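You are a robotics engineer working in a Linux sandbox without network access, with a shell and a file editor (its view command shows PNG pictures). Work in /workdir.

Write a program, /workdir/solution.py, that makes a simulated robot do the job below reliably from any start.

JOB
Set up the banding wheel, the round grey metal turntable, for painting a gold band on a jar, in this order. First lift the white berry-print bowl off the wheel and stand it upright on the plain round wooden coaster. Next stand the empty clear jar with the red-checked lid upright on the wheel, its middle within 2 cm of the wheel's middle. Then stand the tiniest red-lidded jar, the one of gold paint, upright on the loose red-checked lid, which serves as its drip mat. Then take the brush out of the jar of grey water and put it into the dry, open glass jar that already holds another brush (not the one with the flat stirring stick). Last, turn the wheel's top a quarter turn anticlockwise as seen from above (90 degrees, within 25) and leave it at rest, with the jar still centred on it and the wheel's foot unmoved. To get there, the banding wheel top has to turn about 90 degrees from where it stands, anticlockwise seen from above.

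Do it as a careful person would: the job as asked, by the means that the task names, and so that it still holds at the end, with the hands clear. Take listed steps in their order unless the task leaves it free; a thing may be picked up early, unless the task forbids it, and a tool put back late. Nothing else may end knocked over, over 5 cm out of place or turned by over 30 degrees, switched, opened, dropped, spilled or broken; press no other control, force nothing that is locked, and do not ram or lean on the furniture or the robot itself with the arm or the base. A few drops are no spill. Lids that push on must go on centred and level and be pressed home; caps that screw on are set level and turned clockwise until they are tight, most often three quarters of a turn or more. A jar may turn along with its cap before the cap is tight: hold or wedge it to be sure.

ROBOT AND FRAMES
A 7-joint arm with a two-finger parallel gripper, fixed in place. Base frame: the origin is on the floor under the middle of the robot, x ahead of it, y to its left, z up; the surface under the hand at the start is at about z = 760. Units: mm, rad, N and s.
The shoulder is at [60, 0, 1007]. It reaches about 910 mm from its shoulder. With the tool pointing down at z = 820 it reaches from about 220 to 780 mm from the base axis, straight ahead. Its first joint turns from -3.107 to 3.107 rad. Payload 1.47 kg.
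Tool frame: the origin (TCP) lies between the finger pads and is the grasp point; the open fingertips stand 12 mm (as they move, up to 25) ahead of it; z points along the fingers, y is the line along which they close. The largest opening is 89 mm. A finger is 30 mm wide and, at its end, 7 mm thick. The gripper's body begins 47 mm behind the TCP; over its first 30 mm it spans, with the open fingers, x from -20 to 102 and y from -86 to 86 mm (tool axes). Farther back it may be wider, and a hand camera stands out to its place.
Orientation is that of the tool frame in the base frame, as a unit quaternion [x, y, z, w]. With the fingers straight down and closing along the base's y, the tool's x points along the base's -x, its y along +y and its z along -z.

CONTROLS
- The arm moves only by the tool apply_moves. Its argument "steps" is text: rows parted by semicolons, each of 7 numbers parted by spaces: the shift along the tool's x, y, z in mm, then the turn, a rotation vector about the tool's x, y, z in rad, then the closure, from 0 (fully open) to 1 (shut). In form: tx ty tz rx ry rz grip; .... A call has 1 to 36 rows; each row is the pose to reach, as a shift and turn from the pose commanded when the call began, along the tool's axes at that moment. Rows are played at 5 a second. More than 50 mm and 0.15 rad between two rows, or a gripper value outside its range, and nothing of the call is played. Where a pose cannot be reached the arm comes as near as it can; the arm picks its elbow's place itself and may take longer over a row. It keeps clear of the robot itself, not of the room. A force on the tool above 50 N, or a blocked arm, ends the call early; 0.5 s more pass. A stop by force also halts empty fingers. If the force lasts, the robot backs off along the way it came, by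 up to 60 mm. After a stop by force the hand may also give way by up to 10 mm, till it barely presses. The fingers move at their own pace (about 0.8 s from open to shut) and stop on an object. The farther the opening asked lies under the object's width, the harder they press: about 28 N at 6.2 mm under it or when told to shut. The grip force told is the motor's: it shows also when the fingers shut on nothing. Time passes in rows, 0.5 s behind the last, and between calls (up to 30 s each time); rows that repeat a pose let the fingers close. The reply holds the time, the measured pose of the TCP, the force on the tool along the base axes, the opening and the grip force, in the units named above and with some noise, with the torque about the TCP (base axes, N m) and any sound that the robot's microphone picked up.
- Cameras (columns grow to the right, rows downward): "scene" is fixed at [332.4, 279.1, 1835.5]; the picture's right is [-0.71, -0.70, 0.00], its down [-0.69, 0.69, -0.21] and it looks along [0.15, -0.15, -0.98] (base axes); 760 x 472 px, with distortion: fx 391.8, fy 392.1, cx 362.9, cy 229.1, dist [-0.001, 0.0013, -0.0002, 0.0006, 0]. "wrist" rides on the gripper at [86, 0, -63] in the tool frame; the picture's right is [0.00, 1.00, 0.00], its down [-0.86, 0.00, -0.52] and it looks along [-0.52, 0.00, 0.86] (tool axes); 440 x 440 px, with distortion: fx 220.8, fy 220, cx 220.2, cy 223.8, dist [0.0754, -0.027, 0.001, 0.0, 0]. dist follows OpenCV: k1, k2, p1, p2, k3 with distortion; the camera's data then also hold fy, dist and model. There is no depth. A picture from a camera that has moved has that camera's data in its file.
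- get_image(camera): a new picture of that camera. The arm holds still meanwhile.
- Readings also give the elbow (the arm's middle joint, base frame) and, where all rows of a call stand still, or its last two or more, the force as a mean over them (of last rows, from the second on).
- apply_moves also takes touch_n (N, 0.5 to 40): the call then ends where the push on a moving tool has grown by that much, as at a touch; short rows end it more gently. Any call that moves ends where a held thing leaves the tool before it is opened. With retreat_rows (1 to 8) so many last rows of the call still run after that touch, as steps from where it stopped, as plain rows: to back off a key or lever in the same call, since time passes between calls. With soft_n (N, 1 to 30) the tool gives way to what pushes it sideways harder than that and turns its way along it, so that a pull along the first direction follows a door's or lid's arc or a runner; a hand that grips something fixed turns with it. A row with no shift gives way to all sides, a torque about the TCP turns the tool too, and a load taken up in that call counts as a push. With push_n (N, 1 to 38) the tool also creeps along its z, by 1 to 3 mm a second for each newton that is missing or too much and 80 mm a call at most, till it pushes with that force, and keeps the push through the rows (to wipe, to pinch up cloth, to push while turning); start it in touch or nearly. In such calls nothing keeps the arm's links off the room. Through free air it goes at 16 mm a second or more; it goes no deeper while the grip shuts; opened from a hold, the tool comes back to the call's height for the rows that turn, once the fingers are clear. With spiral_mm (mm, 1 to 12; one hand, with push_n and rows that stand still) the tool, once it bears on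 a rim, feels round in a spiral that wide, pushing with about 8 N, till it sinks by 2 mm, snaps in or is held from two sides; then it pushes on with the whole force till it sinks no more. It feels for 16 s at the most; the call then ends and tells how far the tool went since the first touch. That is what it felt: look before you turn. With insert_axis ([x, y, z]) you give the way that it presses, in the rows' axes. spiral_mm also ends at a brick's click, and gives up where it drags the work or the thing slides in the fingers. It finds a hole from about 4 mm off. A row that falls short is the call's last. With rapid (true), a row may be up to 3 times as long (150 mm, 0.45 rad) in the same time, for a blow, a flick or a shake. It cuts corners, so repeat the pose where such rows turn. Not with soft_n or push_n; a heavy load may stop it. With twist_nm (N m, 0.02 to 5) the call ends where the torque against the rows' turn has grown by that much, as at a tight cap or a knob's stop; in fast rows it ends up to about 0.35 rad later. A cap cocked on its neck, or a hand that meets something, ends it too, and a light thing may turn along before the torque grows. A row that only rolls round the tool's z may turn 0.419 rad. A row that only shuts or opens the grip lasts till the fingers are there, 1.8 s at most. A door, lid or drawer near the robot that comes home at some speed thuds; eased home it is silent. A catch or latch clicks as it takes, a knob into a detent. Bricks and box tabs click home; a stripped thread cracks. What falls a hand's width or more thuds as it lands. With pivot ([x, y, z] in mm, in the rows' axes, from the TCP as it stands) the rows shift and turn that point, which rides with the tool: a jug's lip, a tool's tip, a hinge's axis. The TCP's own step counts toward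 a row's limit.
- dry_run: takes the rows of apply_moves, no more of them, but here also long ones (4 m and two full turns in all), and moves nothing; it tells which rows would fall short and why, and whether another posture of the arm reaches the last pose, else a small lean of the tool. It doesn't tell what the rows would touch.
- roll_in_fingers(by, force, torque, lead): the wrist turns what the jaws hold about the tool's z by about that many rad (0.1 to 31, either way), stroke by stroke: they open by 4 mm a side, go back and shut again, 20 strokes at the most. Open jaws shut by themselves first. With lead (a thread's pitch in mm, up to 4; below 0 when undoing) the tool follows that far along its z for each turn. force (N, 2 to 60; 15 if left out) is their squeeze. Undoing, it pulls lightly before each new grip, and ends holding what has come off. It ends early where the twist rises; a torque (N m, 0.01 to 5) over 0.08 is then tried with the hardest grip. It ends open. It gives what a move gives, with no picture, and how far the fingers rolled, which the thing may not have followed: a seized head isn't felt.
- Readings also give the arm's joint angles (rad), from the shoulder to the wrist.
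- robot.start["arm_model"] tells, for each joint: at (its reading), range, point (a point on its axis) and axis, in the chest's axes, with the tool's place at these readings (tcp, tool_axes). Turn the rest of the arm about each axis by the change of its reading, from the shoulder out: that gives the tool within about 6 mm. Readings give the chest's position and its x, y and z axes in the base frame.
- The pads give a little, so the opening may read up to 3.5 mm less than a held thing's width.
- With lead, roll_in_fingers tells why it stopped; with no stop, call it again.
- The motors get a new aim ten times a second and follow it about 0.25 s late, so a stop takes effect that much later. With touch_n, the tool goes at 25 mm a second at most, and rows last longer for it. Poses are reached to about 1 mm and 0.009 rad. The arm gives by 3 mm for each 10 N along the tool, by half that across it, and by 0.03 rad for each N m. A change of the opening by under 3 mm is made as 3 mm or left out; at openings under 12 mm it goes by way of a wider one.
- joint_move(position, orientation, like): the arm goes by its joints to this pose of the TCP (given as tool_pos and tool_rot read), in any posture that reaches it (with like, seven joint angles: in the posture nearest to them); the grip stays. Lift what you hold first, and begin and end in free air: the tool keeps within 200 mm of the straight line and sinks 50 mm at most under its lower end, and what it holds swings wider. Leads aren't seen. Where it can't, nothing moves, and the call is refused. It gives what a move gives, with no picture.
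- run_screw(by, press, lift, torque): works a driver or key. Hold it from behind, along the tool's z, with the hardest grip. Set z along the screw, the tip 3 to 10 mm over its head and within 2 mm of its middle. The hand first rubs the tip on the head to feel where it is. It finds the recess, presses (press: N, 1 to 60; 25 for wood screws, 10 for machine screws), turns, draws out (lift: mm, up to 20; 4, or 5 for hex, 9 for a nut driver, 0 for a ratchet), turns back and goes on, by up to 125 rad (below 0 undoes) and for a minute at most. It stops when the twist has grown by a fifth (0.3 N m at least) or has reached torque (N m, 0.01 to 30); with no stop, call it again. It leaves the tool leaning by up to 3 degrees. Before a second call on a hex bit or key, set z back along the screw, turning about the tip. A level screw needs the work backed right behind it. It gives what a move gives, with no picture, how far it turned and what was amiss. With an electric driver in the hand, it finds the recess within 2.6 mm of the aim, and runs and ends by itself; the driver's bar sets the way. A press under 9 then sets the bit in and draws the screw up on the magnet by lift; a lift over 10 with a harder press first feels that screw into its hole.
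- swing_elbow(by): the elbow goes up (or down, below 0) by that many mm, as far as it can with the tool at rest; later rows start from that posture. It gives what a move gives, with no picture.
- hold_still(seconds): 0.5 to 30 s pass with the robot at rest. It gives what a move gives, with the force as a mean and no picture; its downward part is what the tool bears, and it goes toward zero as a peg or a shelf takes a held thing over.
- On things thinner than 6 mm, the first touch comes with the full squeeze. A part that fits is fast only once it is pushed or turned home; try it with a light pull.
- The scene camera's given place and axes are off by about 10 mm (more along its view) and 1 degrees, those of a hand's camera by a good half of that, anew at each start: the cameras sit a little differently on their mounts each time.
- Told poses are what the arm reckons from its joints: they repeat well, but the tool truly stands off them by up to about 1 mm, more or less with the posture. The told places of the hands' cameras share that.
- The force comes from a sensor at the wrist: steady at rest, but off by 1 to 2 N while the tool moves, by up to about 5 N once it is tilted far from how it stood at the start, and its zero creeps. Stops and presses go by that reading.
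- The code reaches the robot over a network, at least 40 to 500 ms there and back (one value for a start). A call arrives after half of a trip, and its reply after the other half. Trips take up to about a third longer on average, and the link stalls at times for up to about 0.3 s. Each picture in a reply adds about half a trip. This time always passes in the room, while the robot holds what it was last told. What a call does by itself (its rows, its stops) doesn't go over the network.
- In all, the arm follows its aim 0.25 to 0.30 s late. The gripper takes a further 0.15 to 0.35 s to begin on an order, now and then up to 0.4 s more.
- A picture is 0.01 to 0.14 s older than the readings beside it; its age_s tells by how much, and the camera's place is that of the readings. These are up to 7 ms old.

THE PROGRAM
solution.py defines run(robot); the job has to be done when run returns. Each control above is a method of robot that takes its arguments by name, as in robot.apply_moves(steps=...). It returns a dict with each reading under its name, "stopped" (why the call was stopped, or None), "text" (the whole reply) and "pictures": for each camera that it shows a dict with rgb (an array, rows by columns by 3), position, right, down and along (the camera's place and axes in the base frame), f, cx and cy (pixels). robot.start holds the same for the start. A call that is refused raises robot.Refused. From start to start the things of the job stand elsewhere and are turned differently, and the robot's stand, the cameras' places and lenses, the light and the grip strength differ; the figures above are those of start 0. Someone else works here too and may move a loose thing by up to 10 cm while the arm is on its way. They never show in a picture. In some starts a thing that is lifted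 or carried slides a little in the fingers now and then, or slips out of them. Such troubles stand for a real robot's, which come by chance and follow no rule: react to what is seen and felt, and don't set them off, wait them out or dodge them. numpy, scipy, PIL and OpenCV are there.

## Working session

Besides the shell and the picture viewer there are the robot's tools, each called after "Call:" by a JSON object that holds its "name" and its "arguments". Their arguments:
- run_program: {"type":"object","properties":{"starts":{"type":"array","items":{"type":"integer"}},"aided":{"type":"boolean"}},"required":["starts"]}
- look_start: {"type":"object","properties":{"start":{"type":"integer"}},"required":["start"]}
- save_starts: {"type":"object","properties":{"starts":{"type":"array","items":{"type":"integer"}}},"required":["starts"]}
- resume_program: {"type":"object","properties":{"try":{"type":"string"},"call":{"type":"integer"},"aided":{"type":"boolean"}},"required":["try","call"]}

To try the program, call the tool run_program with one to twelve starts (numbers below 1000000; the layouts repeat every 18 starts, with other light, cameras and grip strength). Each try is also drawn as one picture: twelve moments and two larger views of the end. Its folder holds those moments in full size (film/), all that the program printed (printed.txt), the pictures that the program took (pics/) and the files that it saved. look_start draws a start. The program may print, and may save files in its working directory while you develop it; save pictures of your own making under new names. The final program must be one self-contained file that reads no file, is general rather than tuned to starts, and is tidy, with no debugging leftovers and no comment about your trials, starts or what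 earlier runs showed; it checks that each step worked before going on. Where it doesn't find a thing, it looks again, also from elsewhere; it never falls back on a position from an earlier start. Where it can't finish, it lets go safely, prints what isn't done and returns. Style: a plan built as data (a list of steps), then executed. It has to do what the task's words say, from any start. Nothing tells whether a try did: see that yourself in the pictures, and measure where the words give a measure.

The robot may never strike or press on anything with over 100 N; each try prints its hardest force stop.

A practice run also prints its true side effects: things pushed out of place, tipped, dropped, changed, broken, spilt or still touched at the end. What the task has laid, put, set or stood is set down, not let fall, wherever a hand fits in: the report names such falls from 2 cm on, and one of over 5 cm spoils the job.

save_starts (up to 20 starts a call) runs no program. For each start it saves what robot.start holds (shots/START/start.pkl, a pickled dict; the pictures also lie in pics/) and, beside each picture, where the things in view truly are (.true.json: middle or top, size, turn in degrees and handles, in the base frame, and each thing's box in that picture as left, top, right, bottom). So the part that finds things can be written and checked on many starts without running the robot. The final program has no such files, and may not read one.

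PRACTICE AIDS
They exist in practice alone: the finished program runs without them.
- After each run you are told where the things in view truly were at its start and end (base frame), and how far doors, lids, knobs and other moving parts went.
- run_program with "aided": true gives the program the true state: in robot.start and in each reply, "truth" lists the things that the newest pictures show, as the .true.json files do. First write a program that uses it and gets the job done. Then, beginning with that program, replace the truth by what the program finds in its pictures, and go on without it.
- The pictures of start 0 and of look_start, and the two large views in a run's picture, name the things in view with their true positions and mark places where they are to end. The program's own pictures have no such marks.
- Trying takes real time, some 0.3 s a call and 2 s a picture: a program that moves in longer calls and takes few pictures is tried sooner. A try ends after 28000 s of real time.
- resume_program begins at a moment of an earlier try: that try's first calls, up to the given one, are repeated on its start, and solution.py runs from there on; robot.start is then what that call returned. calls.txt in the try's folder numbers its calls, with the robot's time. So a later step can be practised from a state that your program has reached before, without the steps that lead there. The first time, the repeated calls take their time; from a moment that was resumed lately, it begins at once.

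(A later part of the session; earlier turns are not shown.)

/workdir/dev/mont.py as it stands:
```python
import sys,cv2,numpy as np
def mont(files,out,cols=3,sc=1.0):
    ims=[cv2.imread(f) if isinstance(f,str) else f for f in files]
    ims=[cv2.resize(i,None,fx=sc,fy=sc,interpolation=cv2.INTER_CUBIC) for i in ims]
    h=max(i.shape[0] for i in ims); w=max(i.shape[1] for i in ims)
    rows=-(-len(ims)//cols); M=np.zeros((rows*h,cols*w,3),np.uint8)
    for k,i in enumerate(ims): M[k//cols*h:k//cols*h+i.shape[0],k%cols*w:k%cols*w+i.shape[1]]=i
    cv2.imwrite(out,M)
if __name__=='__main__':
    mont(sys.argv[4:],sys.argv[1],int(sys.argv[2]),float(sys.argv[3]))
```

```bash
cd /workdir && cat src/p0_head.py src/p1*.py src/p2*.py
```

```text
import contextlib
import itertools
from dataclasses import dataclass
from typing import Callable

import cv2
import numpy as np
from scipy.optimize import least_squares
from scipy.spatial.transform import Rotation

UP = np.array([0.0, 0.0, 1.0])
TABLE = 760.0
rad = np.radians


def heading(azimuth):
    return np.array([np.cos(azimuth), np.sin(azimuth), 0.0])


def unit(v):
    return v / np.linalg.norm(v, axis=-1, keepdims=True)


def at_height(point, z):
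    return np.array([point[0], point[1], z], float)


def apart(a, b):
    """Distance as seen from above."""
    return float(np.hypot(a[0] - b[0], a[1] - b[1]))


def wrap(angle, period=2 * np.pi):
    return (angle + period / 2) % period - period / 2


def turn(rotvec):
    return Rotation.from_rotvec(rotvec).as_matrix()


def rotvec_of(matrix):
    return Rotation.from_matrix(matrix).as_rotvec()


class View:
    """A picture from the hand camera, with its geometry."""

    def __init__(self, picture, mount, tint):
        self.rgb = np.asarray(picture["rgb"])[..., :3].astype(np.float32)
        self.lens = np.array([[picture["f"], 0, picture["cx"]],
                              [0, picture.get("fy", picture["f"]), picture["cy"]], [0, 0, 1.0]])
        self.distortion = np.array(picture.get("dist", [0] * 5), float)
        u, _, vt = np.linalg.svd(np.c_[picture["right"], picture["down"], picture["along"]])
        self.told_axes, self.told_place = u @ vt, np.array(picture["position"], float)
        self.free = self._free_of_hand()
        self.remount(mount)
        self.balance(tint)

    def remount(self, mount):
        """Applies the camera's offset on its mount: a shift and a turn in its own axes."""
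        self.place = self.told_place + self.told_axes @ mount[:3]
        self.axes = self.told_axes @ turn(mount[3:])

    def balance(self, tint):
        """Splits the picture into brightness and two colour ratios, taken relative to the tablecloth."""
        log = np.log(cv2.GaussianBlur(self.rgb, (0, 0), 0.6) + 8)
        self.light = log.mean(2)
        self.red = log[..., 0] - log[..., 1] - np.float32(tint[0])
        self.blue = log[..., 2] - log[..., 1] - np.float32(tint[1])
        lit = np.clip((self.rgb.max(2) - 40) / 40, 0, 1)
        self.tone = np.dstack([0.3 * self.light, lit * self.red, lit * self.blue])
        red = np.where(self.rgb[..., 0] > 243, np.maximum(self.red, 0.11), self.red)
        margins = [red - 0.02, 0.3 - red, -self.blue - 0.085, -self.blue - red + 0.045, self.blue + 0.55]
        self.wood = lit * np.clip(np.min(margins, 0) / 0.07, 0, 1)
        self.lines = cv2.morphologyEx(self.light, cv2.MORPH_BLACKHAT, np.ones((5, 5)))
        self.checks = lit * np.clip(np.minimum(self.red + self.blue, self.red + 4 * self.blue + 0.4), 0, 0.45)

    def _free_of_hand(self):
        """1 where the picture shows the room: the dark fingers reach in from its lower edge."""
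        rows = self.rgb.shape[0]
        dark = (cv2.GaussianBlur(self.rgb, (0, 0), 1).max(2) < 80).astype(np.uint8)
        dark[:int(0.55 * rows)] = 0
        dark[int(0.93 * rows):] = 1
        _, labels = cv2.connectedComponents(dark)
        hand = (labels == labels[-1, 0]).astype(np.uint8)
        hand = cv2.morphologyEx(hand, cv2.MORPH_CLOSE, np.ones((9, 9), np.uint8))
        free = 1 - cv2.dilate(hand, np.ones((7, 7), np.uint8))
        free[:2] = free[:, :2] = free[:, -2:] = 0
        return free.astype(np.float32)

    def project(self, points):
        local = (np.asarray(points, float) - self.place) @ self.axes
        depth = np.maximum(local[..., 2], 1.0)
        x, y = np.clip(local[..., 0] / depth, -1.6, 1.6), np.clip(local[..., 1] / depth, -1.6, 1.6)
        k1, k2, p1, p2, k3 = self.distortion
        r2 = x * x + y * y
        near = np.minimum(r2, 2.2)
        gain = 1 + near * (k1 + near * (k2 + near * k3))
        u = x * gain + 2 * p1 * x * y + p2 * (r2 + 2 * x * x)
        v = y * gain + p1 * (r2 + 2 * y * y) + 2 * p2 * x * y
        return np.stack([self.lens[0, 0] * u + self.lens[0, 2], self.lens[1, 1] * v + self.lens[1, 2]], -1)

    def local_rays(self, pixels):
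        flat = cv2.undistortPoints(np.array(pixels, float).reshape(-1, 1, 2), self.lens, self.distortion)
        return unit(np.c_[flat.reshape(-1, 2), np.ones(len(flat))])

    def rays(self, pixels):
        return self.local_rays(pixels) @ self.axes.T

    def on_plane(self, pixels, z):
        rays = self.rays(pixels)
        return self.place + rays * ((z - self.place[2]) / np.minimum(rays[:, 2], -1e-3))[:, None]

    def sample(self, image, points):
        """The image's values at a 2-D array of points in the room; 0 outside the picture."""
        pixels = self.project(points).astype(np.float32)
        return cv2.remap(image, pixels[..., 0], pixels[..., 1], cv2.INTER_LINEAR)

    def sees(self, points):
        return self.sample(self.free, points) > 0.99


def grid(centre, half, step):
    """Points of a level square around centre; columns run along x and rows along y."""
    ticks = np.arange(-half, half + step / 2, step)
    x, y = np.meshgrid(ticks, ticks)
    return np.asarray(centre, float) + np.stack([x, y, 0 * x], -1)


def table_matches(views):
    """Pairs of rays to the same speck, found by tracking between the views laid flat on the table."""
    step = 2.0
    plane = grid([550, 100, TABLE + 8], 560, step)
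    flat = []
    for view in views:
        grey = view.sample(cv2.cvtColor(view.rgb, cv2.COLOR_RGB2GRAY), plane)
        detail = cv2.GaussianBlur(grey, (0, 0), 0.8) - cv2.GaussianBlur(grey, (0, 0), 6)
        seen = cv2.erode(view.sees(plane).astype(np.uint8), np.ones((21, 21), np.uint8))
        flat.append((np.clip(128 + 3 * detail, 0, 255).astype(np.uint8), seen))
    matches = []
    for i, j in itertools.combinations(range(len(views)), 2):
        (first, seen_i), (second, seen_j) = flat[i], flat[j]
        specks = cv2.goodFeaturesToTrack(first, 250, 0.01, 7, mask=seen_i & seen_j, blockSize=7)
        if specks is None:
            continue
        there, ok, _ = cv2.calcOpticalFlowPyrLK(first, second, specks, None, winSize=(15, 15), maxLevel=2)
        specks, there = specks[:, 0], there[:, 0]
        alike = [cv2.matchTemplate(cv2.getRectSubPix(first, (15, 15), tuple(a)),
                                   cv2.getRectSubPix(second, (15, 15), tuple(b)), cv2.TM_CCOEFF_NORMED)[0, 0]
                 for a, b in zip(specks.tolist(), np.clip(there, 0, len(plane) - 1).tolist())]
        good = (ok[:, 0] > 0) & (np.array(alike) > 0.85) & (np.linalg.norm(there - specks, axis=1) < 12)
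        if good.sum() >= 5:
            rays = [views[k].local_rays(views[k].project(plane[0, 0] + np.c_[xy[good] * step, np.zeros(good.sum())]))
                    for k, xy in ((i, specks), (j, there))]
            matches.append((i, j, *rays))
    return matches


def calibrate(views):
    """Finds the camera's offset on its mount: the one for which matching rays meet."""
    matches = table_matches(views)

    def misses(mount):
        for view in views:
            view.remount(mount)
        out = [mount[:3] / 10, mount[3:] / 0.02]
        for i, j, rays_i, rays_j in matches:
            a, b = rays_i @ views[i].axes.T, rays_j @ views[j].axes.T
            base = unit(views[j].place - views[i].place)
            spread = np.hypot(np.linalg.norm(np.cross(a, base), axis=1), np.linalg.norm(np.cross(b, base), axis=1))
            out.append(np.cross(a, b) @ base / spread * views[i].lens[0, 0])
        return np.concatenate(out)

    mount = np.zeros(6)
    for scale in (2.0, 0.3):
        mount = least_squares(misses, mount, loss="cauchy", f_scale=scale, x_scale=[1] * 3 + [0.002] * 3).x
    misses(mount)
    return mount


def cloth_tint(views):
    """The commonest colour of the bright pixels, which carries the cast of light and camera."""
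    colours = np.concatenate([np.dstack([view.red, view.blue])[(view.free > 0) & (view.rgb.min(2) > 90)][::7]
                              for view in views])
    tint = np.median(colours, 0)
    for _ in range(4):
        tint = np.median(colours[np.linalg.norm(colours - tint, axis=1) < 0.12], 0)
    return tint


@dataclass(frozen=True)
class Kind:
    """A round thing: its top's radius, its height, how much side shows, what marks its edge, what it may stand on."""
    radius: float
    height: float
    side: float
    edge: str
    floors: tuple = (TABLE,)
    wooden: bool = False


@dataclass
class Round:
    """A round thing as seen: the middle of its top, its radius, and the share of its outline that was found."""
    top: np.ndarray
    radius: float
    share: float = 1.0


LOW_OR_WHEEL = (TABLE + 7, TABLE + 70)
KINDS = {
    "bowl": Kind(72.2, 60, 0, "step", LOW_OR_WHEEL),
    "wheel": Kind(88.5, 70, 15, "step"),
    "coaster": Kind(47, 14, 14, "step", wooden=True),
    "loose lid": Kind(38, 10, 9, "checks"),
    "empty jar": Kind(32.2, 75, 9, "checks", LOW_OR_WHEEL),
    "paint jar": Kind(21.8, 45, 9, "checks", LOW_OR_WHEEL),
    "water jar": Kind(32.6, 126, 0, "line"),
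    "brush jar": Kind(33.7, 90, 0, "line"),
}
ANY_LIDDED_JAR = Kind(36, 90, 9, "checks")


def edge_strength(view, kind, strip):
    """How clearly each point of the radial strips lies on an edge of that kind; 1 is just clear enough."""
    def smooth(image, width):
        return cv2.GaussianBlur(image, (0, 0), width, sigmaY=0.5)

    if kind.edge == "checks":
        return -np.gradient(smooth(view.sample(view.checks, strip), 1.5), axis=1) / 0.012
    if kind.edge == "line":
        light = view.sample(view.light, strip)
        return (smooth(light, 6) - smooth(light, 1)) / 0.03
    return np.linalg.norm(np.gradient(smooth(view.sample(view.tone, strip), 1.5), axis=1), axis=2) / 0.004


def outline(view, kind, top, radius, reach):
    """Rays to the edge points near the expected outline, and how far each lies under the top."""
    angles = np.linspace(0, 2 * np.pi, 72, endpoint=False)
    outward = np.c_[np.cos(angles), np.sin(angles), 0 * angles]
    under = np.where(outward @ (view.place - top) > radius, kind.side, 0.0)
    pixel = np.linalg.norm(view.place - top) / view.lens[0, 0]
    offsets = np.arange(-reach - 3 * pixel, reach + 3 * pixel, pixel / 3)
    strip = top - under[:, None, None] * UP + outward[:, None] * (radius + offsets)[:, None]
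    strength = edge_strength(view, kind, strip)
    peak = (strength >= np.roll(strength, 1, 1)) & (strength >= np.roll(strength, -1, 1)) & (abs(offsets) < reach)
    strength = strength * peak * view.sees(strip)
    best = np.argmax(strength * np.exp(-0.5 * (offsets / reach) ** 2), axis=1)
    clear = strength[np.arange(len(angles)), best] > 1
    return unit(strip[np.arange(len(angles)), best][clear] - view.place), under[clear], pixel


def fit_round(views, kind, top, radius=None, slack=8.0):
    """Fits a level circle to the edges near a guess. One view gives its place, several also height and radius."""
    guess, leeway = np.r_[top, radius or kind.radius], np.array([40, 40, 40, 12])
    free = [0, 1] if len(views) == 1 else [0, 1, 2, 3]
    state = guess.copy()

    def misses(values):
        state[free] = values
        out = []
        for view, (rays, under, pixel) in zip(views, edges):
            hits = view.place + rays * ((state[2] - under - view.place[2]) / rays[:, 2])[:, None]
            out.append((np.linalg.norm(hits[:, :2] - state[:2], axis=1) - state[3]) / pixel)
        return out

    for reach in (slack, slack / 2 + 1, 3.0):
        edges = [outline(view, kind, state[:3], state[3], reach) for view in views]
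        found = least_squares(lambda values: np.concatenate(misses(values) + [(state - guess) / 15]),
                              state[free], bounds=((guess - leeway)[free], (guess + leeway)[free]),
                              loss="cauchy", f_scale=max(0.5, reach / 6))
        shares = sorted(np.sum(abs(miss) < 0.9) / 72 for miss in misses(found.x))
    return Round(state[:3].copy(), state[3], np.mean(shares[-2:]))


def ring_candidates(views, kind, centre, half, count=3):
    """The places at centre's height around which the pictures' edges run most like a ring of that kind."""
    step = 2.0
    plane = grid(centre, half, step)
    offset = grid([0, 0, 0], step * np.ceil(kind.radius / step + 4), step)
    angle = np.arctan2(offset[..., 1], offset[..., 0])
    ring = np.exp(-0.5 * ((np.linalg.norm(offset, axis=2) - kind.radius) / 2.5) ** 2)
    ring /= ring.sum()
    sums = np.zeros(plane.shape, np.float32)
    for view in views:
        seen = cv2.erode(view.sees(plane).astype(np.float32), np.ones((3, 3)))
        image = {"step": view.tone, "checks": view.checks, "line": 0.15 * view.lines}[kind.edge]
        image = np.atleast_3d(view.sample(image, plane))
        dy, dx = np.gradient(image, axis=(0, 1))
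        xx, yy, xy = (cv2.blur(part.sum(2), (3, 3)) for part in (dx * dx, dy * dy, dx * dy))
        weight = seen / (xx + yy + 0.015 ** 2)
        sums += np.dstack([(xx - yy) * weight, 2 * xy * weight, seen])
    along_x, along_diagonal, seen = (
        cv2.filter2D(sums[..., k], -1, (ring * factor).astype(np.float32), borderType=cv2.BORDER_CONSTANT)
        for k, factor in enumerate((np.cos(2 * angle), np.sin(2 * angle), 1)))
    votes = (along_x + along_diagonal) / (seen + 0.5)
    places = []
    for _ in range(count):
        row, column = np.unravel_index(np.argmax(votes), votes.shape)
        if votes[row, column] < 0.1:
            break
        places.append(plane[row, column])
        cv2.circle(votes, (int(column), int(row)), int(15 / step), 0, -1)
    return places


def looks_wooden(views, thing):
    face = grid(thing.top, 0.6 * thing.radius, 4)
    blue = np.concatenate([view.sample(view.blue, face)[view.sees(face)] for view in views])
    return len(blue) > 0 and np.median(blue) < -0.08


def find_rounds(views, kind, around, half):
    """What the views show of that kind's size and height within a square, the likeliest first."""
    def misfit(seen):
        return abs(seen.radius / kind.radius - 1)

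    found = []
    for floor in kind.floors:
        for place in ring_candidates(views, kind, at_height(around, floor + kind.height), half):
            seen = fit_round(views, kind, place)
            if (seen.share > 0.3 and misfit(seen) < 0.04 and abs(seen.top[2] - kind.height - floor) < 13
                    and (not kind.wooden or looks_wooden(views, seen))):
                found.append(seen)
    return sorted(found, key=lambda seen: 8 * misfit(seen) - seen.share)


def lidded_jars(views, around, half):
    """All the taller red-lidded jars within a square."""
    places = ring_candidates(views, ANY_LIDDED_JAR, at_height(around, TABLE + ANY_LIDDED_JAR.height), half, count=8)
    jars = [fit_round(views, ANY_LIDDED_JAR, place, slack=12) for place in places]
    return [jar for jar in jars if jar.share > 0.45]
```

```bash
cd /workdir && cat src/p3*.py src/p4*.py src/p5*.py
```

```text
BRUSH_LENGTH = 222.0


@dataclass
class Handle:
    """A brush standing in a jar: where its axis passes the rim's level, and its direction upward."""
    point: np.ndarray
    axis: np.ndarray

    def at(self, z):
        return self.point + self.axis * (z - self.point[2]) / self.axis[2]

    def distance(self, points):
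        return np.linalg.norm(np.cross(points - self.point, self.axis), axis=-1)

    def stands_in(self, jar):
        return (self.axis[2] > 0.7 and apart(self.point, jar.top) < jar.radius + 3
                and apart(self.at(TABLE + 5), jar.top) < jar.radius + 12)


def midline(view, handle):
    """Rays through the middle of the wood near the handle, wherever both its edges show."""
    spine = handle.point + np.arange(-12, 100, 4)[:, None] * handle.axis
    offsets = np.arange(-24, 24.1, 0.5)
    strip = spine[:, None] + unit(np.cross(handle.axis, spine - view.place))[:, None] * offsets[:, None]
    middles = []
    for points, wood, seen in zip(strip, view.sample(view.wood, strip) > 0.5, view.sees(strip)):
        bounds = np.flatnonzero(np.diff(np.r_[False, wood | ~seen, False])).reshape(-1, 2)
        runs = [(a, b) for a, b in bounds if a > 0 and b < len(offsets) and 10 < b - a < 50 and seen[a:b].all()]
        if runs:
            a, b = min(runs, key=lambda run: abs(run[0] + run[1] - len(offsets)))
            middles.append(points[a:b].mean(0))
    return unit(np.reshape(middles, (-1, 3)) - view.place)


def fit_handle(views, handle):
    """The line that runs down the middle of the wood in every view; None unless at least two views agree."""
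    def line(values):
        return Handle(at_height(values, handle.point[2]), unit(np.r_[values[2:] / 100, 1]))

    def misses(values):
        tried = line(values)
        return [unit(np.cross(rays, tried.axis)) @ (view.place - tried.point) for view, rays in zip(views, middles)]

    values = guess = np.r_[handle.point[:2], 100 * handle.axis[:2] / handle.axis[2]]
    for scale in (2.0, 0.7):
        middles = [midline(view, line(values)) for view in views]
        values = least_squares(lambda v: np.concatenate(misses(v) + [(v - guess) / 20]), values,
                               loss="cauchy", f_scale=scale).x
    agreeing = sorted(np.sum(abs(miss) < 1.2) for miss in misses(values))
    if agreeing[-2] >= 10: out = line(values); out.n = agreeing; return out #DEV
    return line(values) if agreeing[-2] >= 10 else None


def handles_in(views, jar):
    """The wooden handles that rise out of a jar: straight runs of points that look like wood from every side."""
    step = 3.0
    layers = np.arange(-15, 115, step)
    space = (grid(jar.top, 105, step) + layers[:, None, None, None] * UP).reshape(len(layers), -1, 3)
    wood, seen_by = np.ones(space.shape[:2], np.float32), 0
    for view in views:
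        seen = view.sees(space)
        wood = np.where(seen, np.minimum(wood, view.sample(view.wood, space)), wood)
        seen_by = seen_by + seen
    points = space[(wood > 0.5) & (seen_by >= 3)]
    chance = np.random.default_rng(0)
    handles = []
    for _ in range(4):
        pairs = points[chance.integers(len(points), size=(800, 2))] if len(points) else []
        guesses = [Handle(Handle(a, b - a).at(jar.top[2]), unit(b - a)) for a, b in pairs if b[2] - a[2] > 25]
        guesses = [guess for guess in guesses if guess.stands_in(jar)]
        guess = max(guesses, key=lambda tried: np.sum(tried.distance(points) < 5), default=None)
        if guess is None or len(np.unique(points[guess.distance(points) < 5, 2])) * step < 60:
            break
        points = points[guess.distance(points) > 10]
        handle = fit_handle(views, guess)
        if handle and handle.stands_in(jar) and all(other.distance(handle.point + 60 * handle.axis) > 8
                                                    for other in handles):
            handles.append(handle)
    return handles


def paint_marks(views, wheel):
    """The dabs of paint on the wheel's top, unrolled: one row for each radius, one column for each degree."""
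    angles = rad(np.arange(360))
    radii = np.arange(KINDS["empty jar"].radius + 8, KINDS["wheel"].radius - 7)
    ring = wheel.top + radii[:, None, None] * np.c_[np.cos(angles), np.sin(angles), 0 * angles]
    marks = []
    for view in views:
        yellow = view.sample(-view.blue, ring)
        yellow -= np.median(yellow)
        thin = cv2.morphologyEx(yellow, cv2.MORPH_TOPHAT, np.ones((9, 1)))
        marks.append(np.clip(np.minimum(yellow, thin) - 0.06, 0, 0.15) * view.sees(ring))
    return cv2.GaussianBlur(np.mean(marks, 0), (0, 0), 1)


def turn_between(before, after):
    """How far the marks have gone anticlockwise; None if the two patterns don't clearly match."""
    before, after = (marks - marks.mean(1, keepdims=True) for marks in (before, after))
    match = np.array([np.sum(np.roll(before, shift, 1) * after) for shift in range(360)])
    match /= np.linalg.norm(before) * np.linalg.norm(after) + 1e-9
    best = int(np.argmax(match))
    rival = np.roll(match, -best)[30:-30].max()
    turn_between.last = (match[best], rival) #DEV
    return wrap(rad(best)) if match[best] > 0.3 and rival < 0.8 * match[best] else None


SHOULDER = np.array([60.0, 0.0, 1007.0])
CAMERA_ON_TOOL = np.array([86.0, 0.0, -63.0])
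FULL_OPENING = 89.0
FREE_AIR = TABLE + 240


class Trouble(Exception):
    """Something did not go as expected; a fresh try may mend it."""


@dataclass
class Pose:
    place: np.ndarray
    axes: np.ndarray

    def shifted(self, by):
        return Pose(self.place + by, self.axes)

    def level(self, z):
        return Pose(at_height(self.place, z), self.axes)

    def carry(self, points):
        """Takes points from the tool's frame into the room's."""
        return self.place + points @ self.axes.T

    def path_to(self, goal, step):
        shift, spin = goal.place - self.place, rotvec_of(self.axes.T @ goal.axes)
        count = int(np.ceil(max(np.linalg.norm(shift) / step, np.linalg.norm(spin) / 0.12, 1)))
        return [Pose(self.place + shift * k / count, self.axes @ turn(spin * k / count)) for k in range(1, count + 1)]


def bearing(point):
    return np.arctan2(point[1] - SHOULDER[1], point[0] - SHOULDER[0])


def tool_axes(azimuth, tilt, lean=0.0):
    """Fingers tilted from straight down toward azimuth, camera on the upper side, leaning sideways by lean."""
    return Rotation.from_euler("ZXY", [azimuth, lean, -tilt]).as_matrix() @ np.diag([1.0, -1.0, -1.0])


def hand_points(opening):
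    """Points on the fingers, their links and the camera, in the tool's frame."""
    fingers = [(x, side * (opening / 2 + thick), z) for x in (-15, 0, 15) for side in (-1, 1)
               for z, thick in ((16, 7), (-10, 14), (-30, 20))]
    links = [(x, y, -47) for x in (-20, 20) for y in np.linspace(-1, 1, 7) * (opening / 2 + 42)]
    camera = [(x, y, -47) for x in (60, 102) for y in (-45, 0, 45)]
    return np.array(fingers + links + camera, float)


def clearance(poses, points, obstacles):
    """The least distance of the tool's points, over all the poses, from the obstacles taken as upright cylinders."""
    points = np.concatenate([pose.carry(points) for pose in poses])
    least = np.inf
    for obstacle in obstacles:
        gaps = np.c_[np.linalg.norm(points[:, :2] - obstacle.top[:2], axis=1) - obstacle.radius,
                     points[:, 2] - obstacle.top[2]]
        least = min(least, np.min(np.linalg.norm(np.maximum(gaps, 0), axis=1) + np.minimum(gaps.max(1), 0)))
    return least


class Hand:
    """Moves the tool between poses in the room, and watches over what it holds."""

    def __init__(self, robot):
        self.robot = robot
        self.reading = robot.start
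        self.opening = FULL_OPENING
        self.held_width = None

    @property
    def pose(self):
        return Pose(np.array(self.reading["tool_pos"], float), Rotation.from_quat(self.reading["tool_rot"]).as_matrix())

    def _rows(self, poses):
        here, grip = self.pose, np.clip(1 - self.opening / FULL_OPENING, 0, 1)
        rows = [np.r_[here.axes.T @ (pose.place - here.place), rotvec_of(here.axes.T @ pose.axes), grip]
                for pose in poses]
        return "; ".join(" ".join(f"{value:.4f}" for value in row) for row in rows)

    def play(self, poses, **feel):
        """Plays the poses as rows; True if a touch that was asked for ended them."""
        for first in range(0, len(poses), 36):
            self.reading = self.robot.apply_moves(steps=self._rows(poses[first:first + 36]), **feel)
            stopped = self.reading["stopped"] or ""
            if self.held_width and ("left the tool" in stopped or self.reading["width"] < 0.4 * self.held_width):
                self.held_width = None
                raise Trouble("it slipped out of the fingers")
            if stopped and "touch_n" in feel:
                return True
            if stopped:
                raise Trouble(stopped)
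        return False

    def move(self, *goals, step=30, **feel):
        """Goes through the goals in straight lines; True if a touch that was asked for ended the move."""
        poses = [pose for start, goal in zip((self.pose, *goals), goals) for pose in start.path_to(goal, step)]
        if self.play(poses + poses[-1:], **feel):
            return True
        if np.linalg.norm(self.pose.place - goals[-1].place) > 8:
            raise Trouble("the arm fell short")
        return False

    def feel_to(self, goal, force=3.0):
        return self.move(goal, step=5, touch_n=force)

    def reaches(self, poses):
        return "every row is in reach" in self.robot.dry_run(steps=self._rows(poses))["text"]

    def set_opening(self, opening):
        self.opening, self.held_width = opening, None
        self.play([self.pose] * 4)

    def grip(self, narrowest, widest):
        """Shuts the fingers, and makes sure that they hold a thing of the right width."""
        opening = self.opening
        self.set_opening(0)
        width = self.reading["width"]
        if not narrowest < width < widest:
            self.set_opening(opening)
            raise Trouble(f"the fingers closed on {width} mm")
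        self.held_width = width

    def let_go(self):
        """The last resort: stands whatever is held on what lies beneath."""
        if self.held_width:
            opening = min(self.held_width + 25, FULL_OPENING)
            self.feel_to(self.pose.level(TABLE + 20))
            self.set_opening(opening)

    def rise(self):
        if self.pose.place[2] < FREE_AIR - 5:
            self.move(self.pose.level(FREE_AIR))

    def fly(self, goal):
        """Takes the open hand through free air to the goal, arriving with the elbow up."""
        self.let_go()
        self.rise()
        if self.opening < FULL_OPENING:
            self.set_opening(FULL_OPENING)
        wrist = goal.place - 247 * goal.axes[:, 2]
        self.reading = self.robot.joint_move(
            position=goal.place.tolist(), orientation=Rotation.from_matrix(goal.axes).as_quat().tolist(),
            like=[float(bearing(wrist)), 0.1, 0.0, 2.0, 0.0, 0.6, 0.0])
        if self.reading["stopped"]:
            raise Trouble(self.reading["stopped"])


TABLE_MIDDLE, TABLE_HALF = np.array([550.0, 50.0, TABLE]), 640


def survey_poses(lap):
    """Far and near views across the table, twisted against each other; each lap takes them from other places."""
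    poses = []
    for k, azimuth in enumerate(np.arange(-0.45 - 0.3 * lap, 1.15, 0.22)):
        reach, height, tilt = (560, 420, 43) if k % 2 == 0 else (470, 410, 28)
        axes = tool_axes(azimuth + (0.4 if k % 4 in (0, 3) else -0.4), rad(tilt))
        camera = at_height(SHOULDER, TABLE + height) + reach * heading(azimuth)
        poses.append(Pose(camera - axes @ CAMERA_ON_TOOL, axes))
    return poses


def viewpoint(target, lean, more_tilt):
    """A pose in free air from which the camera sees the target just ahead of the fingers."""
    tilt = np.interp(apart(target, SHOULDER), [240, 800], rad([8, 48])) + more_tilt
    axes = tool_axes(bearing(target), tilt, lean)
    sight = axes @ unit(np.array([-0.35, 0.0, 0.94]))
    height = max(FREE_AIR + 110, target[2] + 235)
    return Pose(target + sight * (height - target[2]) / sight[2] - axes @ CAMERA_ON_TOOL, axes)


class Bench:
    """What is known of the things on the table, and the ways to look for them."""

    def __init__(self, robot):
        self.robot, self.hand = robot, Hand(robot)
        self.mount, self.tint = np.zeros(6), np.zeros(2)
        self.surveys = 0
        self.setbacks = 0
        self.seen = {}
        self.others = []
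        self.views = []
        self.first_marks = None

    def look(self):
        return View(self.robot.get_image(camera="wrist")["pictures"]["wrist"], self.mount, self.tint)

    def look_from(self, poses):
        self.views = []
        for pose in poses:
            try:
                self.hand.fly(pose)
            except self.robot.Refused:
                continue
            self.views.append(self.look())
        if len(self.views) < 2:
            raise Trouble("the camera can't be brought into place")
        return self.views

    def survey(self, sought):
        """Looks over the whole table for that thing and any not seen yet; the first time calibrates the camera."""
        views = self.look_from(survey_poses(self.surveys % 3))
        if self.surveys == 0:
            self.mount, self.tint = calibrate(views), cloth_tint(views)
            for view in views:
                view.balance(self.tint)
        self.surveys += 1
        for name, kind in KINDS.items():
            found = (name == sought or name not in self.seen) and find_rounds(views, kind, TABLE_MIDDLE, TABLE_HALF)
            if found:
                self.seen[name] = found[0]
        self.others = []
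        self.note_others(TABLE_MIDDLE, TABLE_HALF)

    def note_others(self, around, half):
        """Adds the lidded jars in the last views that are no part of the job to the things to keep clear of."""
        for jar in lidded_jars(self.views, around, half):
            if all(apart(jar.top, known.top) > 20 for known in self.seen.values()):
                self.others = [other for other in self.others if apart(other.top, jar.top) > 40] + [jar]

    def obstacles(self, *except_for):
        """All that is known to stand on the table; an open jar counts as tall as a brush in it."""
        things = [Round(other.top, other.radius + 3) for other in self.others]
        for name, seen in self.seen.items():
            if name not in except_for and seen.share > 0.5:
                top = at_height(seen.top, TABLE + BRUSH_LENGTH) if KINDS[name].edge == "line" else seen.top
                things.append(Round(top, seen.radius + 3))
        return things

    def inspect(self, target, stances=((-28, 0), (28, 0))):
        """Views of a place from several sides; after a setback they are taken from somewhere else."""
        lean_by, tilt_by = ((0, 0), (6, 5), (-6, -5))[self.setbacks % 3]
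        return self.look_from([viewpoint(target, rad(lean + lean_by), rad(tilt + tilt_by)) for lean, tilt in stances])

    def find_near(self, name, place, least_share=0.5, **how):
        """Looks closely for the thing around a place, and follows it if it has been moved."""
        for _ in range(3):
            found = find_rounds(self.inspect(place, **how), KINDS[name], place, 170)
            if not found:
                return None
            if apart(found[0].top, place) < 40:
                if found[0].share < least_share:
                    return None
                self.seen[name] = found[0]
                return found[0]
            place = found[0].top
        return None

    def locate(self, name, **how):
        """The thing as it stands now: sought where it was last seen, then all over the table."""
        for lap in range(3):
            if lap or name not in self.seen:
                self.survey(name)
            found = name in self.seen and self.find_near(name, self.seen[name].top, **how)
            if found:
                return found
            self.setbacks += 1
        raise Trouble(f"the {name} is nowhere to be seen")

    def still_there(self, name):
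        """Takes one picture from where the hand is. True if the thing is in its place; else notes where it went."""
        known, kind, view = self.seen[name], KINDS[name], self.look()
        seen = fit_round([view], kind, known.top, known.radius)
        if seen.share < 0.3:
            elsewhere = [fit_round([view], kind, place, known.radius)
                         for place in ring_candidates([view], kind, known.top, 120)]
            seen = max(elsewhere, key=lambda other: other.share, default=None)
            if seen is None or seen.share < 0.45:
                return False
        if apart(seen.top, known.top) < 4:
            return True
        self.seen[name] = seen
        return False
```

```bash
cd /workdir && cat src/p6*.py src/p7*.py
```

```text
@dataclass
class Grip:
    """A way to take hold: the pose, the opening to come with, the way out, and the widths that mean a good hold."""
    pose: Pose
    opening: float
    way_out: np.ndarray
    widths: tuple

    def clear_of(self, pose):
        return pose.shifted(pose.axes @ self.pose.axes.T @ self.way_out)


def rim_grips(bowl):
    """Pinches of the bowl's sloping wall, those on the robot's side first."""
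    slope = rad(15)
    for offset, side in itertools.product(rad([0, 35, -35, 70, -70, 110, -110]), (1, -1)):
        out = heading(bearing(bowl.top) + np.pi + offset)
        along = -out * np.sin(slope) - UP * np.cos(slope)
        across = side * (out * np.cos(slope) - UP * np.sin(slope))
        pose = Pose(bowl.top + (bowl.radius - 3) * out + 3 * along, np.c_[np.cross(across, along), across, along])
        yield Grip(pose, 40, -70 * along, (2.5, 12))


def jar_grips(jar):
    """Holds across the jar from above, a little under its lid, those that point away from the robot first."""
    tilt = np.interp(apart(jar.top, SHOULDER), [450, 700, 800], rad([5, 13, 28]))
    depth = np.interp(jar.radius, [22, 32], [12, 19])
    for offset in rad([0, -10, 10, -20, 20, -30, 30, -45, 45, -60, 60, -80, 80]):
        pose = Pose(jar.top - depth * UP, tool_axes(bearing(jar.top) + offset, tilt))
        yield Grip(pose, min(2 * jar.radius + 26, FULL_OPENING), 80 * UP, (2 * jar.radius - 7, 2 * jar.radius + 5))


def routes(start, foot, radius, opening, target, obstacles):
    """Ways to carry a thing whose foot is at foot (tool frame) onto the target: the poses lifted, over and down."""
    ring = foot + np.array([radius * heading(angle) for angle in rad(np.arange(0, 360, 30))]) @ start.axes
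    points = np.r_[hand_points(opening), ring]
    ways = []
    for swing in bearing(target.top) - bearing(start.carry(foot)) + rad([0, -30, 30, -60, 60, -90, 90]):
        axes = turn(swing * UP) @ start.axes
        down = Pose(target.top - axes @ foot, axes)
        height = max(start.place[2] + 25, down.place[2] + 55)
        while clearance(start.level(height).path_to(down.level(height), 20), points, obstacles) < 18:
            height += 5
        room = clearance([down], hand_points(opening), obstacles)
        ways.append((min(room, 12), [start.level(height), down.level(height), down]))
    return [way for room, way in sorted(ways, key=lambda entry: -entry[0]) if room > 0]


def set_down(hand, down, grip):
    """Lowers the held thing till it stands, lets go and draws back."""
    for _ in range(4):
        height = hand.pose.place[2]
        if not hand.feel_to(down.shifted(-8 * UP)):
            raise Trouble("nothing was under it")
        if hand.pose.place[2] < down.place[2] + 5 or height - hand.pose.place[2] < 3:
            break
    if hand.pose.place[2] > down.place[2] + 25:
        raise Trouble("something is in its way")
    hand.set_opening(grip.opening)
    hand.move(grip.clear_of(hand.pose), step=20)


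def stand_on(bench, name, onto):
    """Picks the thing up and stands it on the middle of the other."""
    hand = bench.hand
    covered = onto in bench.seen and name in bench.seen and apart(bench.seen[onto].top, bench.seen[name].top) < 80
    if covered:
        bench.find_near(onto, bench.seen[onto].top)
    else:
        bench.locate(onto)
    thing = bench.locate(name, least_share=0.35 if covered else 0.5)
    bench.note_others(thing.top, 170)
    base = thing.top - KINDS[name].height * UP
    obstacles = bench.obstacles(name) + [Round(base, 105)] * bool(base[2] > TABLE + 40)

    def room(grip):
        return min(clearance([grip.pose], hand_points(grip.opening), obstacles), 7)

    def ways(start, grip):
        foot = grip.pose.axes.T @ (base - grip.pose.place)
        return routes(start, foot, thing.radius, grip.opening, bench.seen[onto], obstacles)

    grips = sorted(rim_grips(thing) if name == "bowl" else jar_grips(thing), key=lambda grip: -room(grip))
    hand.fly(viewpoint(thing.top, 0, 0))
    grip, way = next(((grip, way) for grip in grips if room(grip) > 0 for way in ways(grip.pose, grip)
                      if hand.reaches([grip.clear_of(grip.pose), grip.pose, *way])), (None, None))
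    if grip is None:
        raise Trouble(f"there is no room or reach to take the {name} to the {onto}")

    hand.opening = grip.opening
    hand.move(grip.clear_of(grip.pose).level(hand.pose.place[2]), grip.clear_of(grip.pose))
    if not bench.still_there(name):
        raise Trouble(f"the {name} has been moved")
    if hand.feel_to(grip.pose, force=4):
        hand.move(grip.clear_of(hand.pose), step=20)
        raise Trouble(f"the hand met something on its way to the {name}")
    hand.grip(*grip.widths)
    try:
        hand.move(grip.pose.shifted(15 * UP), step=8)
        for _ in range(4):
            hand.move(way[0], step=20)
            hand.move(way[1])
            bench.seen[name] = Round(at_height(bench.seen[onto].top, thing.top[2]), thing.radius)
            if bench.still_there(onto):
                return set_down(hand, way[2], grip)
            way = next((other for other in ways(hand.pose, grip) if hand.reaches(other)), way)
        raise Trouble(f"the {onto} is no longer there")
    except Trouble:
        if hand.held_width:
            height = way[0].place[2]
            hand.move(hand.pose.level(height), grip.pose.level(height))
            set_down(hand, grip.pose, grip)
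        bench.seen[name] = Round(at_height(hand.pose.carry(grip.pose.axes.T @ (base - grip.pose.place)), thing.top[2]),
                                 thing.radius)
        raise


def stands_on(bench, name, onto):
    """Whether the thing stands upright on the middle of the other."""
    if name not in bench.seen or onto not in bench.seen:
        return False
    target, kind = bench.seen[onto], KINDS[name]
    thing = bench.find_near(name, target.top + kind.height * UP, least_share=0.35)
    if thing is None:
        return False
    if target.radius > thing.radius:
        target = fit_round(bench.views, KINDS[onto], target.top)
    foot = thing.top[2] - kind.height
    return target.share > 0.3 and apart(thing.top, target.top) < 13 and abs(foot - target.top[2]) < 6


BRUSH_HOLD = 181.0
BRUSH_STANCES = ((-30, 4), (0, 12), (30, 4), (0, -8))


def brush_pose(tip, axis, azimuth):
    """The tool's pose when it holds the brush by the flat sides of its handle, with the tip at that place."""
    slant = rad(56)
    ahead = unit(heading(azimuth) - axis * (heading(azimuth) @ axis))
    x, z = ahead * np.cos(slant) + axis * np.sin(slant), ahead * np.sin(slant) - axis * np.cos(slant)
    return Pose(tip + BRUSH_HOLD * axis, np.c_[x, np.cross(z, x), z])


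def jar_floor(name, jar):
    return jar.top[2] - KINDS[name].height + 5


def toward_robot_axis(azimuth, place, most):
    """The direction nearest to the line at azimuth that is within most of pointing away from the robot."""
    return bearing(place) + np.clip(wrap(azimuth - bearing(place), np.pi), -most, most)


def brush_lanes(jar, other):
    """Ways down past the other brush, the roomiest first: the tool's azimuth and the side of the jar to use."""
    ideal = toward_robot_axis(np.arctan2(other.axis[1], other.axis[0]), jar.top, rad(42))
    crowded = other.at(jar.top[2] - 30) - jar.top + 10 * heading(bearing(jar.top))
    for side in sorted((np.pi / 2, -np.pi / 2), key=lambda side: heading(ideal + side) @ crowded):
        for azimuth in ideal + np.sign(bearing(jar.top) - ideal) * rad([0, 5, 10, 15, 22, 30]):
            yield azimuth, heading(azimuth + side)


def lower_brush(hand, jar, floor, azimuth, out, shift):
    """Lowers the brush between the other one and the wall on the side out; True once its tip stands on the floor."""
    def pose(off_wall, depth, lean=0.0):
        axis = unit(UP + lean * out)
        return brush_pose(jar.top + shift + (jar.radius - off_wall) * out - depth * axis, axis, azimuth)

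    deep = jar.top[2] - floor
    hand.move(pose(14.5, -12), step=10)
    bristles_in, other_aside, ferrule_in = pose(14.5, 34), pose(19.5, 34), [pose(16, 34), pose(16, deep - 20)]
    if not hand.move(bristles_in, other_aside, *ferrule_in, step=4, touch_n=3):
        if hand.move(pose(13, deep - 12, 0.05), pose(12, deep + 12, 0.07), step=4, touch_n=3):
            return True
    hand.move(hand.pose.level(jar.top[2] + 15 + BRUSH_HOLD), step=8)
    return False


def release_brush(hand):
    hand.set_opening(18)
    hand.set_opening(40)
    hand.move(hand.pose.shifted(-60 * hand.pose.axes[:, 2]), step=10)


def move_brush(bench, source, target):
    """Lifts the brush out of one jar and stands it in the other, beside the brush that is there."""
    hand = bench.hand
    jar = bench.locate(target, stances=BRUSH_STANCES)
    others = handles_in(bench.views, jar)
    water = bench.locate(source, stances=BRUSH_STANCES)
    brushes = handles_in(bench.views, water)
    if not others or not brushes:
        raise Trouble(f"no brush is to be seen in the {target if brushes else source}")
    brush, floor = brushes[0], jar_floor(target, jar)

    tip = brush.at(jar_floor(source, water) + 1)
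    facing = toward_robot_axis(np.arctan2(brush.axis[1], brush.axis[0]) + np.pi / 2, water.top, rad(22))
    hold = brush_pose(tip, brush.axis, facing)
    before = hold.shifted(-70 * hold.axes[:, 2])
    loosened = hold.shifted(8 * brush.axis - 4 * unit(at_height(brush.axis, 0)))
    steady = (2 * facing + bearing(water.top)) / 3
    upright = brush_pose(at_height(water.top, tip[2] + 19), UP, steady)
    travel = max(water.top[2], jar.top[2]) + 20
    raised = brush_pose(at_height(water.top, travel), UP, steady)

    def passage(azimuth, out):
        middle = (water.top + jar.top) / 2
        away = heading(bearing(middle))
        between = brush_pose(at_height(middle - 48 * away, travel), unit(UP + 0.1 * away), (steady + azimuth) / 2)
        over = brush_pose(jar.top + 15 * out + 30 * UP, unit(UP - 0.2 * heading(azimuth)),
                          azimuth + 0.15 * (bearing(jar.top) - azimuth))
        inside = [brush_pose(at_height(jar.top + 16 * out, z), UP, azimuth) for z in (jar.top[2] + 12, floor)]
        return [between, over, *inside]

    hand.fly(viewpoint(water.top, 0, 0))
    azimuth, out = next((lane for lane in brush_lanes(jar, others[0])
                         if hand.reaches([before, hold, upright, raised, *passage(*lane)])), (None, None))
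    if azimuth is None:
        raise Trouble("the brush's way is out of reach")
    between, over = passage(azimuth, out)[:2]

    hand.opening = 45
    hand.move(before.level(hand.pose.place[2]), before)
    if not bench.still_there(source):
        raise Trouble(f"the {source} has been moved")
    if hand.feel_to(hold, force=4):
        hand.move(before, step=15)
        raise Trouble("the hand met something on its way to the brush")
    hand.set_opening(20)
    hand.grip(7, 17)
    way_back = []
    try:
        hand.move(loosened, step=4)
        hand.move(upright, step=10)
        hand.move(raised, step=20)
        way_back = [raised]
        hand.move(between, step=25)
        if not bench.still_there(target):
            raise Trouble(f"the {target} has been moved")
        hand.move(over, step=25)
        way_back = [over, between, raised]
        for inward, along in ((0, 0), (2.5, 0), (-2.5, 0), (1, 4), (1, -4), (5, 0)):
            if lower_brush(hand, jar, floor, azimuth, out, along * heading(azimuth) - inward * out):
                return release_brush(hand)
        raise Trouble(f"the brush finds no way down into the {target}")
    except Trouble:
        if hand.held_width:
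            hand.move(hand.pose.level(max(hand.pose.place[2], over.place[2])), *way_back, step=20)
            hand.feel_to(upright)
            hand.feel_to(hold.shifted(-8 * brush.axis))
            release_brush(hand)
        raise


def brush_moved(bench, source, target):
    """Whether two brushes stand in the target jar and none in the source."""
    jar = bench.locate(target, stances=BRUSH_STANCES)
    return len(handles_in(bench.views, jar)) >= 2 and not handles_in(bench.views, bench.seen[source])


def note_marks(bench):
    wheel = bench.locate("wheel")
    bench.first_marks = paint_marks(bench.views, wheel)


def marks_noted(bench):
    return bench.first_marks is not None and bench.first_marks.max() > 0.02


def wheel_angle(bench):
    """The wheel, and how far its top has turned since its marks were noted."""
    wheel = bench.locate("wheel")
    angle = turn_between(bench.first_marks, paint_marks(bench.views, wheel))
    if angle is None:
        raise Trouble("the wheel's paint marks can't be made out")
    return wheel, angle


def turn_wheel(bench, angle):
    """Walks the wheel's top round with the shut fingertips resting on it near its rim."""
    hand = bench.hand
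    wheel, done = wheel_angle(bench)
    stroke = np.clip(wrap(angle - done), -rad(100), rad(100))
    arc = bearing(wheel.top) + np.linspace(-stroke / 2, stroke / 2, int(abs(stroke) / rad(5)) + 2)

    def fingertips_at(azimuth, z):
        axes = tool_axes(azimuth, rad(25))
        return Pose(at_height(wheel.top - (wheel.radius - 18) * heading(azimuth), z) - 25 * axes[:, 2], axes)

    hand.fly(fingertips_at(arc[0], FREE_AIR))
    hand.set_opening(0)
    hand.move(fingertips_at(arc[0], wheel.top[2] + 30))
    if not hand.move(fingertips_at(arc[0], wheel.top[2] - 12), step=3, touch_n=3):
        raise Trouble("the fingers missed the wheel")
    z = hand.pose.carry(np.array([0, 0, 25.0]))[2] - 1
    hand.play([fingertips_at(azimuth, z) for azimuth in [arc[0]] * 2 + list(arc) + [arc[-1]] * 2], push_n=4)
    hand.move(hand.pose.shifted(15 * UP), step=3)


def wheel_turned(bench, angle):
    return abs(wrap(wheel_angle(bench)[1] - angle)) < rad(12)


@dataclass(frozen=True)
class Step:
    text: str
    do: Callable
    holds: Callable
    arguments: tuple = ()


PLAN = [
    Step("stand the bowl on the coaster", stand_on, stands_on, ("bowl", "coaster")),
    Step("note how the bare wheel stands", note_marks, marks_noted),
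    Step("stand the empty jar on the middle of the wheel", stand_on, stands_on, ("empty jar", "wheel")),
    Step("stand the paint jar on the loose lid", stand_on, stands_on, ("paint jar", "loose lid")),
    Step("move the brush into the dry brush jar", move_brush, brush_moved, ("water jar", "brush jar")),
    Step("turn the wheel a quarter turn anticlockwise", turn_wheel, wheel_turned, (rad(90),)),
]
TRIES = 5


def attempt(bench, step, action):
    """What the action returns, or None if it ran into trouble."""
    try:
        return action(bench, *step.arguments)
    except (Trouble, bench.robot.Refused) as trouble:
        print(f"{step.text}: {trouble}")
        return None


def confirmed(bench, step):
    """Checks that the step holds, with a second look from elsewhere if it doesn't seem to."""
    for _ in range(2):
        if attempt(bench, step, step.holds):
            return True
        bench.setbacks += 1
    return False


def carry_out(bench, step):
    """Does a step and checks it, trying afresh after a setback; True once it holds."""
    for _ in range(TRIES):
        attempt(bench, step, step.do)
        if confirmed(bench, step):
            return True
    return False


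def run(robot):
    bench = Bench(robot)
    left = list(PLAN)
    while left and carry_out(bench, left[0]):
        print("done:", left.pop(0).text)
    if not left:
        left = [step for step in PLAN[:-1] if not (confirmed(bench, step) or carry_out(bench, step))]
    for tidy_up in (bench.hand.let_go, bench.hand.rise):
        with contextlib.suppress(Trouble, robot.Refused):
            tidy_up()
    for step in left:
        print("not done:", step.text)
```

```bash
cd /workdir && cat dev/harness.py dev/faults.py dev/lg.sh dev/lib2.py mk.sh; ls runs/017_start46 | head -30
```

```text
# ---- development harness ----
import pickle, sys, time
_run = run
_KEY=('finished berry bowl','plain coaster','empty jar','small paint jar','spare lid','25 mm flat brush','20 mm flat brush','brush jar','rinse water jar','banding wheel','glue jar','banding wheel top')
def _who():
    f=sys._getframe(2); names=[]
    while f:
        if f.f_code.co_name in ('survey','inspect','still_there','stand_on','stands_on','set_down','move_brush','lower_brush','release_brush','brush_moved','turn_wheel','wheel_turned','fly','grip','rise'): names.append(f.f_code.co_name+(':%d'%f.f_lineno if f.f_code.co_name in('stand_on','move_brush','lower_brush','turn_wheel') else ''))
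        f=f.f_back
    return '>'.join(names[::-1])
class _Spy:
    def __init__(s,r): s._r=r; s.start=r.start; s.Refused=r.Refused; s.n=0; s.c=0; s.log=open('log.txt','w'); s.T={}; s.last=r.start
    def __getattr__(s,name):
        def call(**kw):
            s.c+=1; who=_who()
            try: l=getattr(s._r,name)(**kw)
            except s.Refused as e:
                print(s.c,who,name,'REFUSED',str(e)[:200],file=s.log,flush=True); raise
            if name=='get_image':
                s.n+=1; d=dict(l['pictures'][kw['camera']]); d['truth']=l.get('truth'); d['who']=who; d['tool_pos']=s.last['tool_pos']; d['tool_rot']=s.last['tool_rot']
                pickle.dump(d,open(f"v{s.n:02d}_{who.split('>')[-1]}.pkl",'wb')); print(s.c,who,'pic',s.n,file=s.log)
            elif name=='dry_run': print(s.c,who,'dry',l['text'][:110].replace('\n',' '),file=s.log)
            else:
                s.last=l; print(s.c,who,f"t={l['t']}",l['tool_pos'],'w',l['width'],'F',l['wrist_force'],'q',[round(v,1) for v in l['joint angles']],(l['stopped'] or '')[:60],file=s.log)
            for t in l.get('truth') or []:
                if t['name'] in _KEY and 'centre' in t:
                    v=np.r_[t['centre'],t.get('tilt',0),t.get('now',0)]; o=s.T.get(t['name'])
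                    if o is None or np.linalg.norm(v-o)>2.5:
                        s.T[t['name']]=v; print('      T',t['name'],t['centre'],t.get('yaw'),t.get('tilt'),t.get('now',''),file=s.log)
            s.log.flush(); return l
        return call
def _trace(name,spy):
    f=globals()[name]
    def g(*a,**k):
        out=f(*a,**k); print('      ',name,*( [next((n for n,x in KINDS.items() if x is a[1]),'')] if name=='find_rounds' else []),out,file=spy.log); return out
    globals()[name]=g; return f
def run(robot):
    np.set_printoptions(precision=1,suppress=True,linewidth=200)
    Round.__repr__=lambda s:f'({s.top} r{s.radius:.1f} s{s.share:.2f})'
    Handle.__repr__=lambda s:f'({s.point} {100*s.axis} {getattr(s,"n","")})'.replace('np.int64','')
    spy=_Spy(robot); old={n:_trace(n,spy) for n in ('find_rounds','lidded_jars','handles_in','turn_between','calibrate')}
    try: _run(spy)
    finally: globals().update(old); spy.log.close()

# ---- fault injection ----
_run2 = run
def run(robot):
    rng=np.random.default_rng(int(abs(np.asarray(robot.start['pictures']['wrist']['rgb']).astype(np.int64).sum())))
    saved=(Hand.move,Bench.locate,globals()['handles_in']); count={}
    def move(self,*goals,step=30,**feel):
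        f=sys._getframe(1)
        if 'slip' in FAULT and self.held_width and f.f_code.co_name in('stand_on','move_brush'):
            key=f.f_locals.get('name','brush'); count[key]=count.get(key,0)+1
            when={'brush':rng.integers(2,4)}.get(key,2)
            if count[key]>=when and count[key]<50:
                count[key]=100; up=rng.uniform(5,30)
                saved[0](self,self.pose.shifted(up*UP),step=10); w=self.held_width
                print('FAULT slip',key,round(up)); self.set_opening(min(w+14,89)); self.play([self.pose.shifted(min(k*15,60)*UP) for k in range(1,5)]); self.set_opening(0)
                raise Trouble('it slipped out of the fingers')
        return saved[0](self,*goals,step=step,**feel)
    def locate(self,name,**how):
        out=saved[1](self,name,**how); who=sys._getframe(1).f_code.co_name
        if 'moved' in FAULT and who=='stand_on' and ('m',name) not in count:
            count['m',name]=1; d=rng.uniform(15,100)*heading(rng.uniform(0,6.28)); out.top=out.top+d; print('FAULT moved',name,d.round())
        return out
    Hand.move,Bench.locate=move,locate
    try: _run2(robot)
    finally: Hand.move,Bench.locate=saved[:2]
#!/bin/bash
# lg.sh run from to
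awk -v a=$2 -v b=$3 '/^[0-9]/{n=$1} n>=a&&n<=b' /workdir/runs/$1/log.txt | sed -e 's/ q \[[^]]*\]//' -e 's/stopped in row.*/STOP/' -e 's/move_brush/mb/;s/lower_brush/lb/;s/stand_on:/so:/' | grep -v 'inspect>fly\|survey>fly\|inspect pic\|survey pic' | cut -c1-${4:-190}
import glob,sys,pickle,os,re
sys.path.insert(0,'/workdir/dev')
from mont import mont
for _f in sorted(glob.glob('/workdir/src/p[0-3]*.py')): exec(compile(open(_f).read(),_f,'exec'))
np.set_printoptions(precision=2,suppress=True,linewidth=170)
def ld(r,n): return pickle.load(open(glob.glob(f'/workdir/runs/{r}/v{n:02d}_*.pkl')[0],'rb'))
_C='/workdir/dev/cal2.pkl'
_cache=pickle.load(open(_C,'rb')) if os.path.exists(_C) else {}
def nsurvey(r):
    k=0
    for f in sorted(glob.glob(f'/workdir/runs/{r}/v*.pkl')):
        if 'survey' not in f: break
        k+=1
    return k
def calib(r):
    if r not in _cache:
        vs=[View(ld(r,n),np.zeros(6),np.zeros(2)) for n in range(1,nsurvey(r)+1)]
        _cache[r]=(calibrate(vs),cloth_tint(vs)); pickle.dump(_cache,open(_C,'wb'))
    return _cache[r]
def vw(r,*ns): return [View(ld(r,n),*calib(r)) for n in ns]
def groups(r):
    """(who, [picture numbers], following detector lines)"""
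    out=[];cur=None
    for l in open(f'/workdir/runs/{r}/log.txt'):
        m=re.match(r'\d+ (\S+) pic (\d+)',l)
        if m:
            if cur is None or cur[2] or 'still_there' in m[1] or 'still_there' in cur[0]: cur=[m[1],[],[]]; out.append(cur)
            cur[1].append(int(m[2]))
        elif l.startswith('       ') and cur: cur[2].append(l.strip())
    return out
def tru(r,n,name):
    for m in list(range(n,0,-1))+list(range(n,n+20)):
        try: d=ld(r,m)
        except IndexError: return None
        for t in d['truth'] or []:
            if t['name']==name and 'centre' in t: return t
def dy(r): return tru(r,6,'empty jar')['centre'][1]+149
RUNS=sorted(os.path.basename(os.path.dirname(p)) for p in glob.glob('/workdir/runs/*/v30_*.pkl') if int(os.path.basename(os.path.dirname(p))[:3])>=10)
def bgr(v): return cv2.cvtColor(v.rgb.astype(np.uint8),cv2.COLOR_RGB2BGR)
#!/bin/bash
cd /workdir; cat src/p[0-6]*.py > solution.py; echo "$2" >> solution.py; cat $1 >> solution.py
calls.txt
film
film.png
log.txt
pics
printed.txt
solution.py
v01_survey.pkl
v02_survey.pkl
v03_survey.pkl
v04_survey.pkl
v05_survey.pkl
v06_survey.pkl
v07_survey.pkl
v08_survey.pkl
v09_inspect.pkl
v100_still_there.pkl
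v101_still_there.pkl
v102_inspect.pkl
v103_inspect.pkl
v104_inspect.pkl
v105_inspect.pkl
v106_inspect.pkl
v107_inspect.pkl
v108_inspect.pkl
v109_inspect.pkl
v10_inspect.pkl
v110_inspect.pkl
v111_inspect.pkl
v112_inspect.pkl
```

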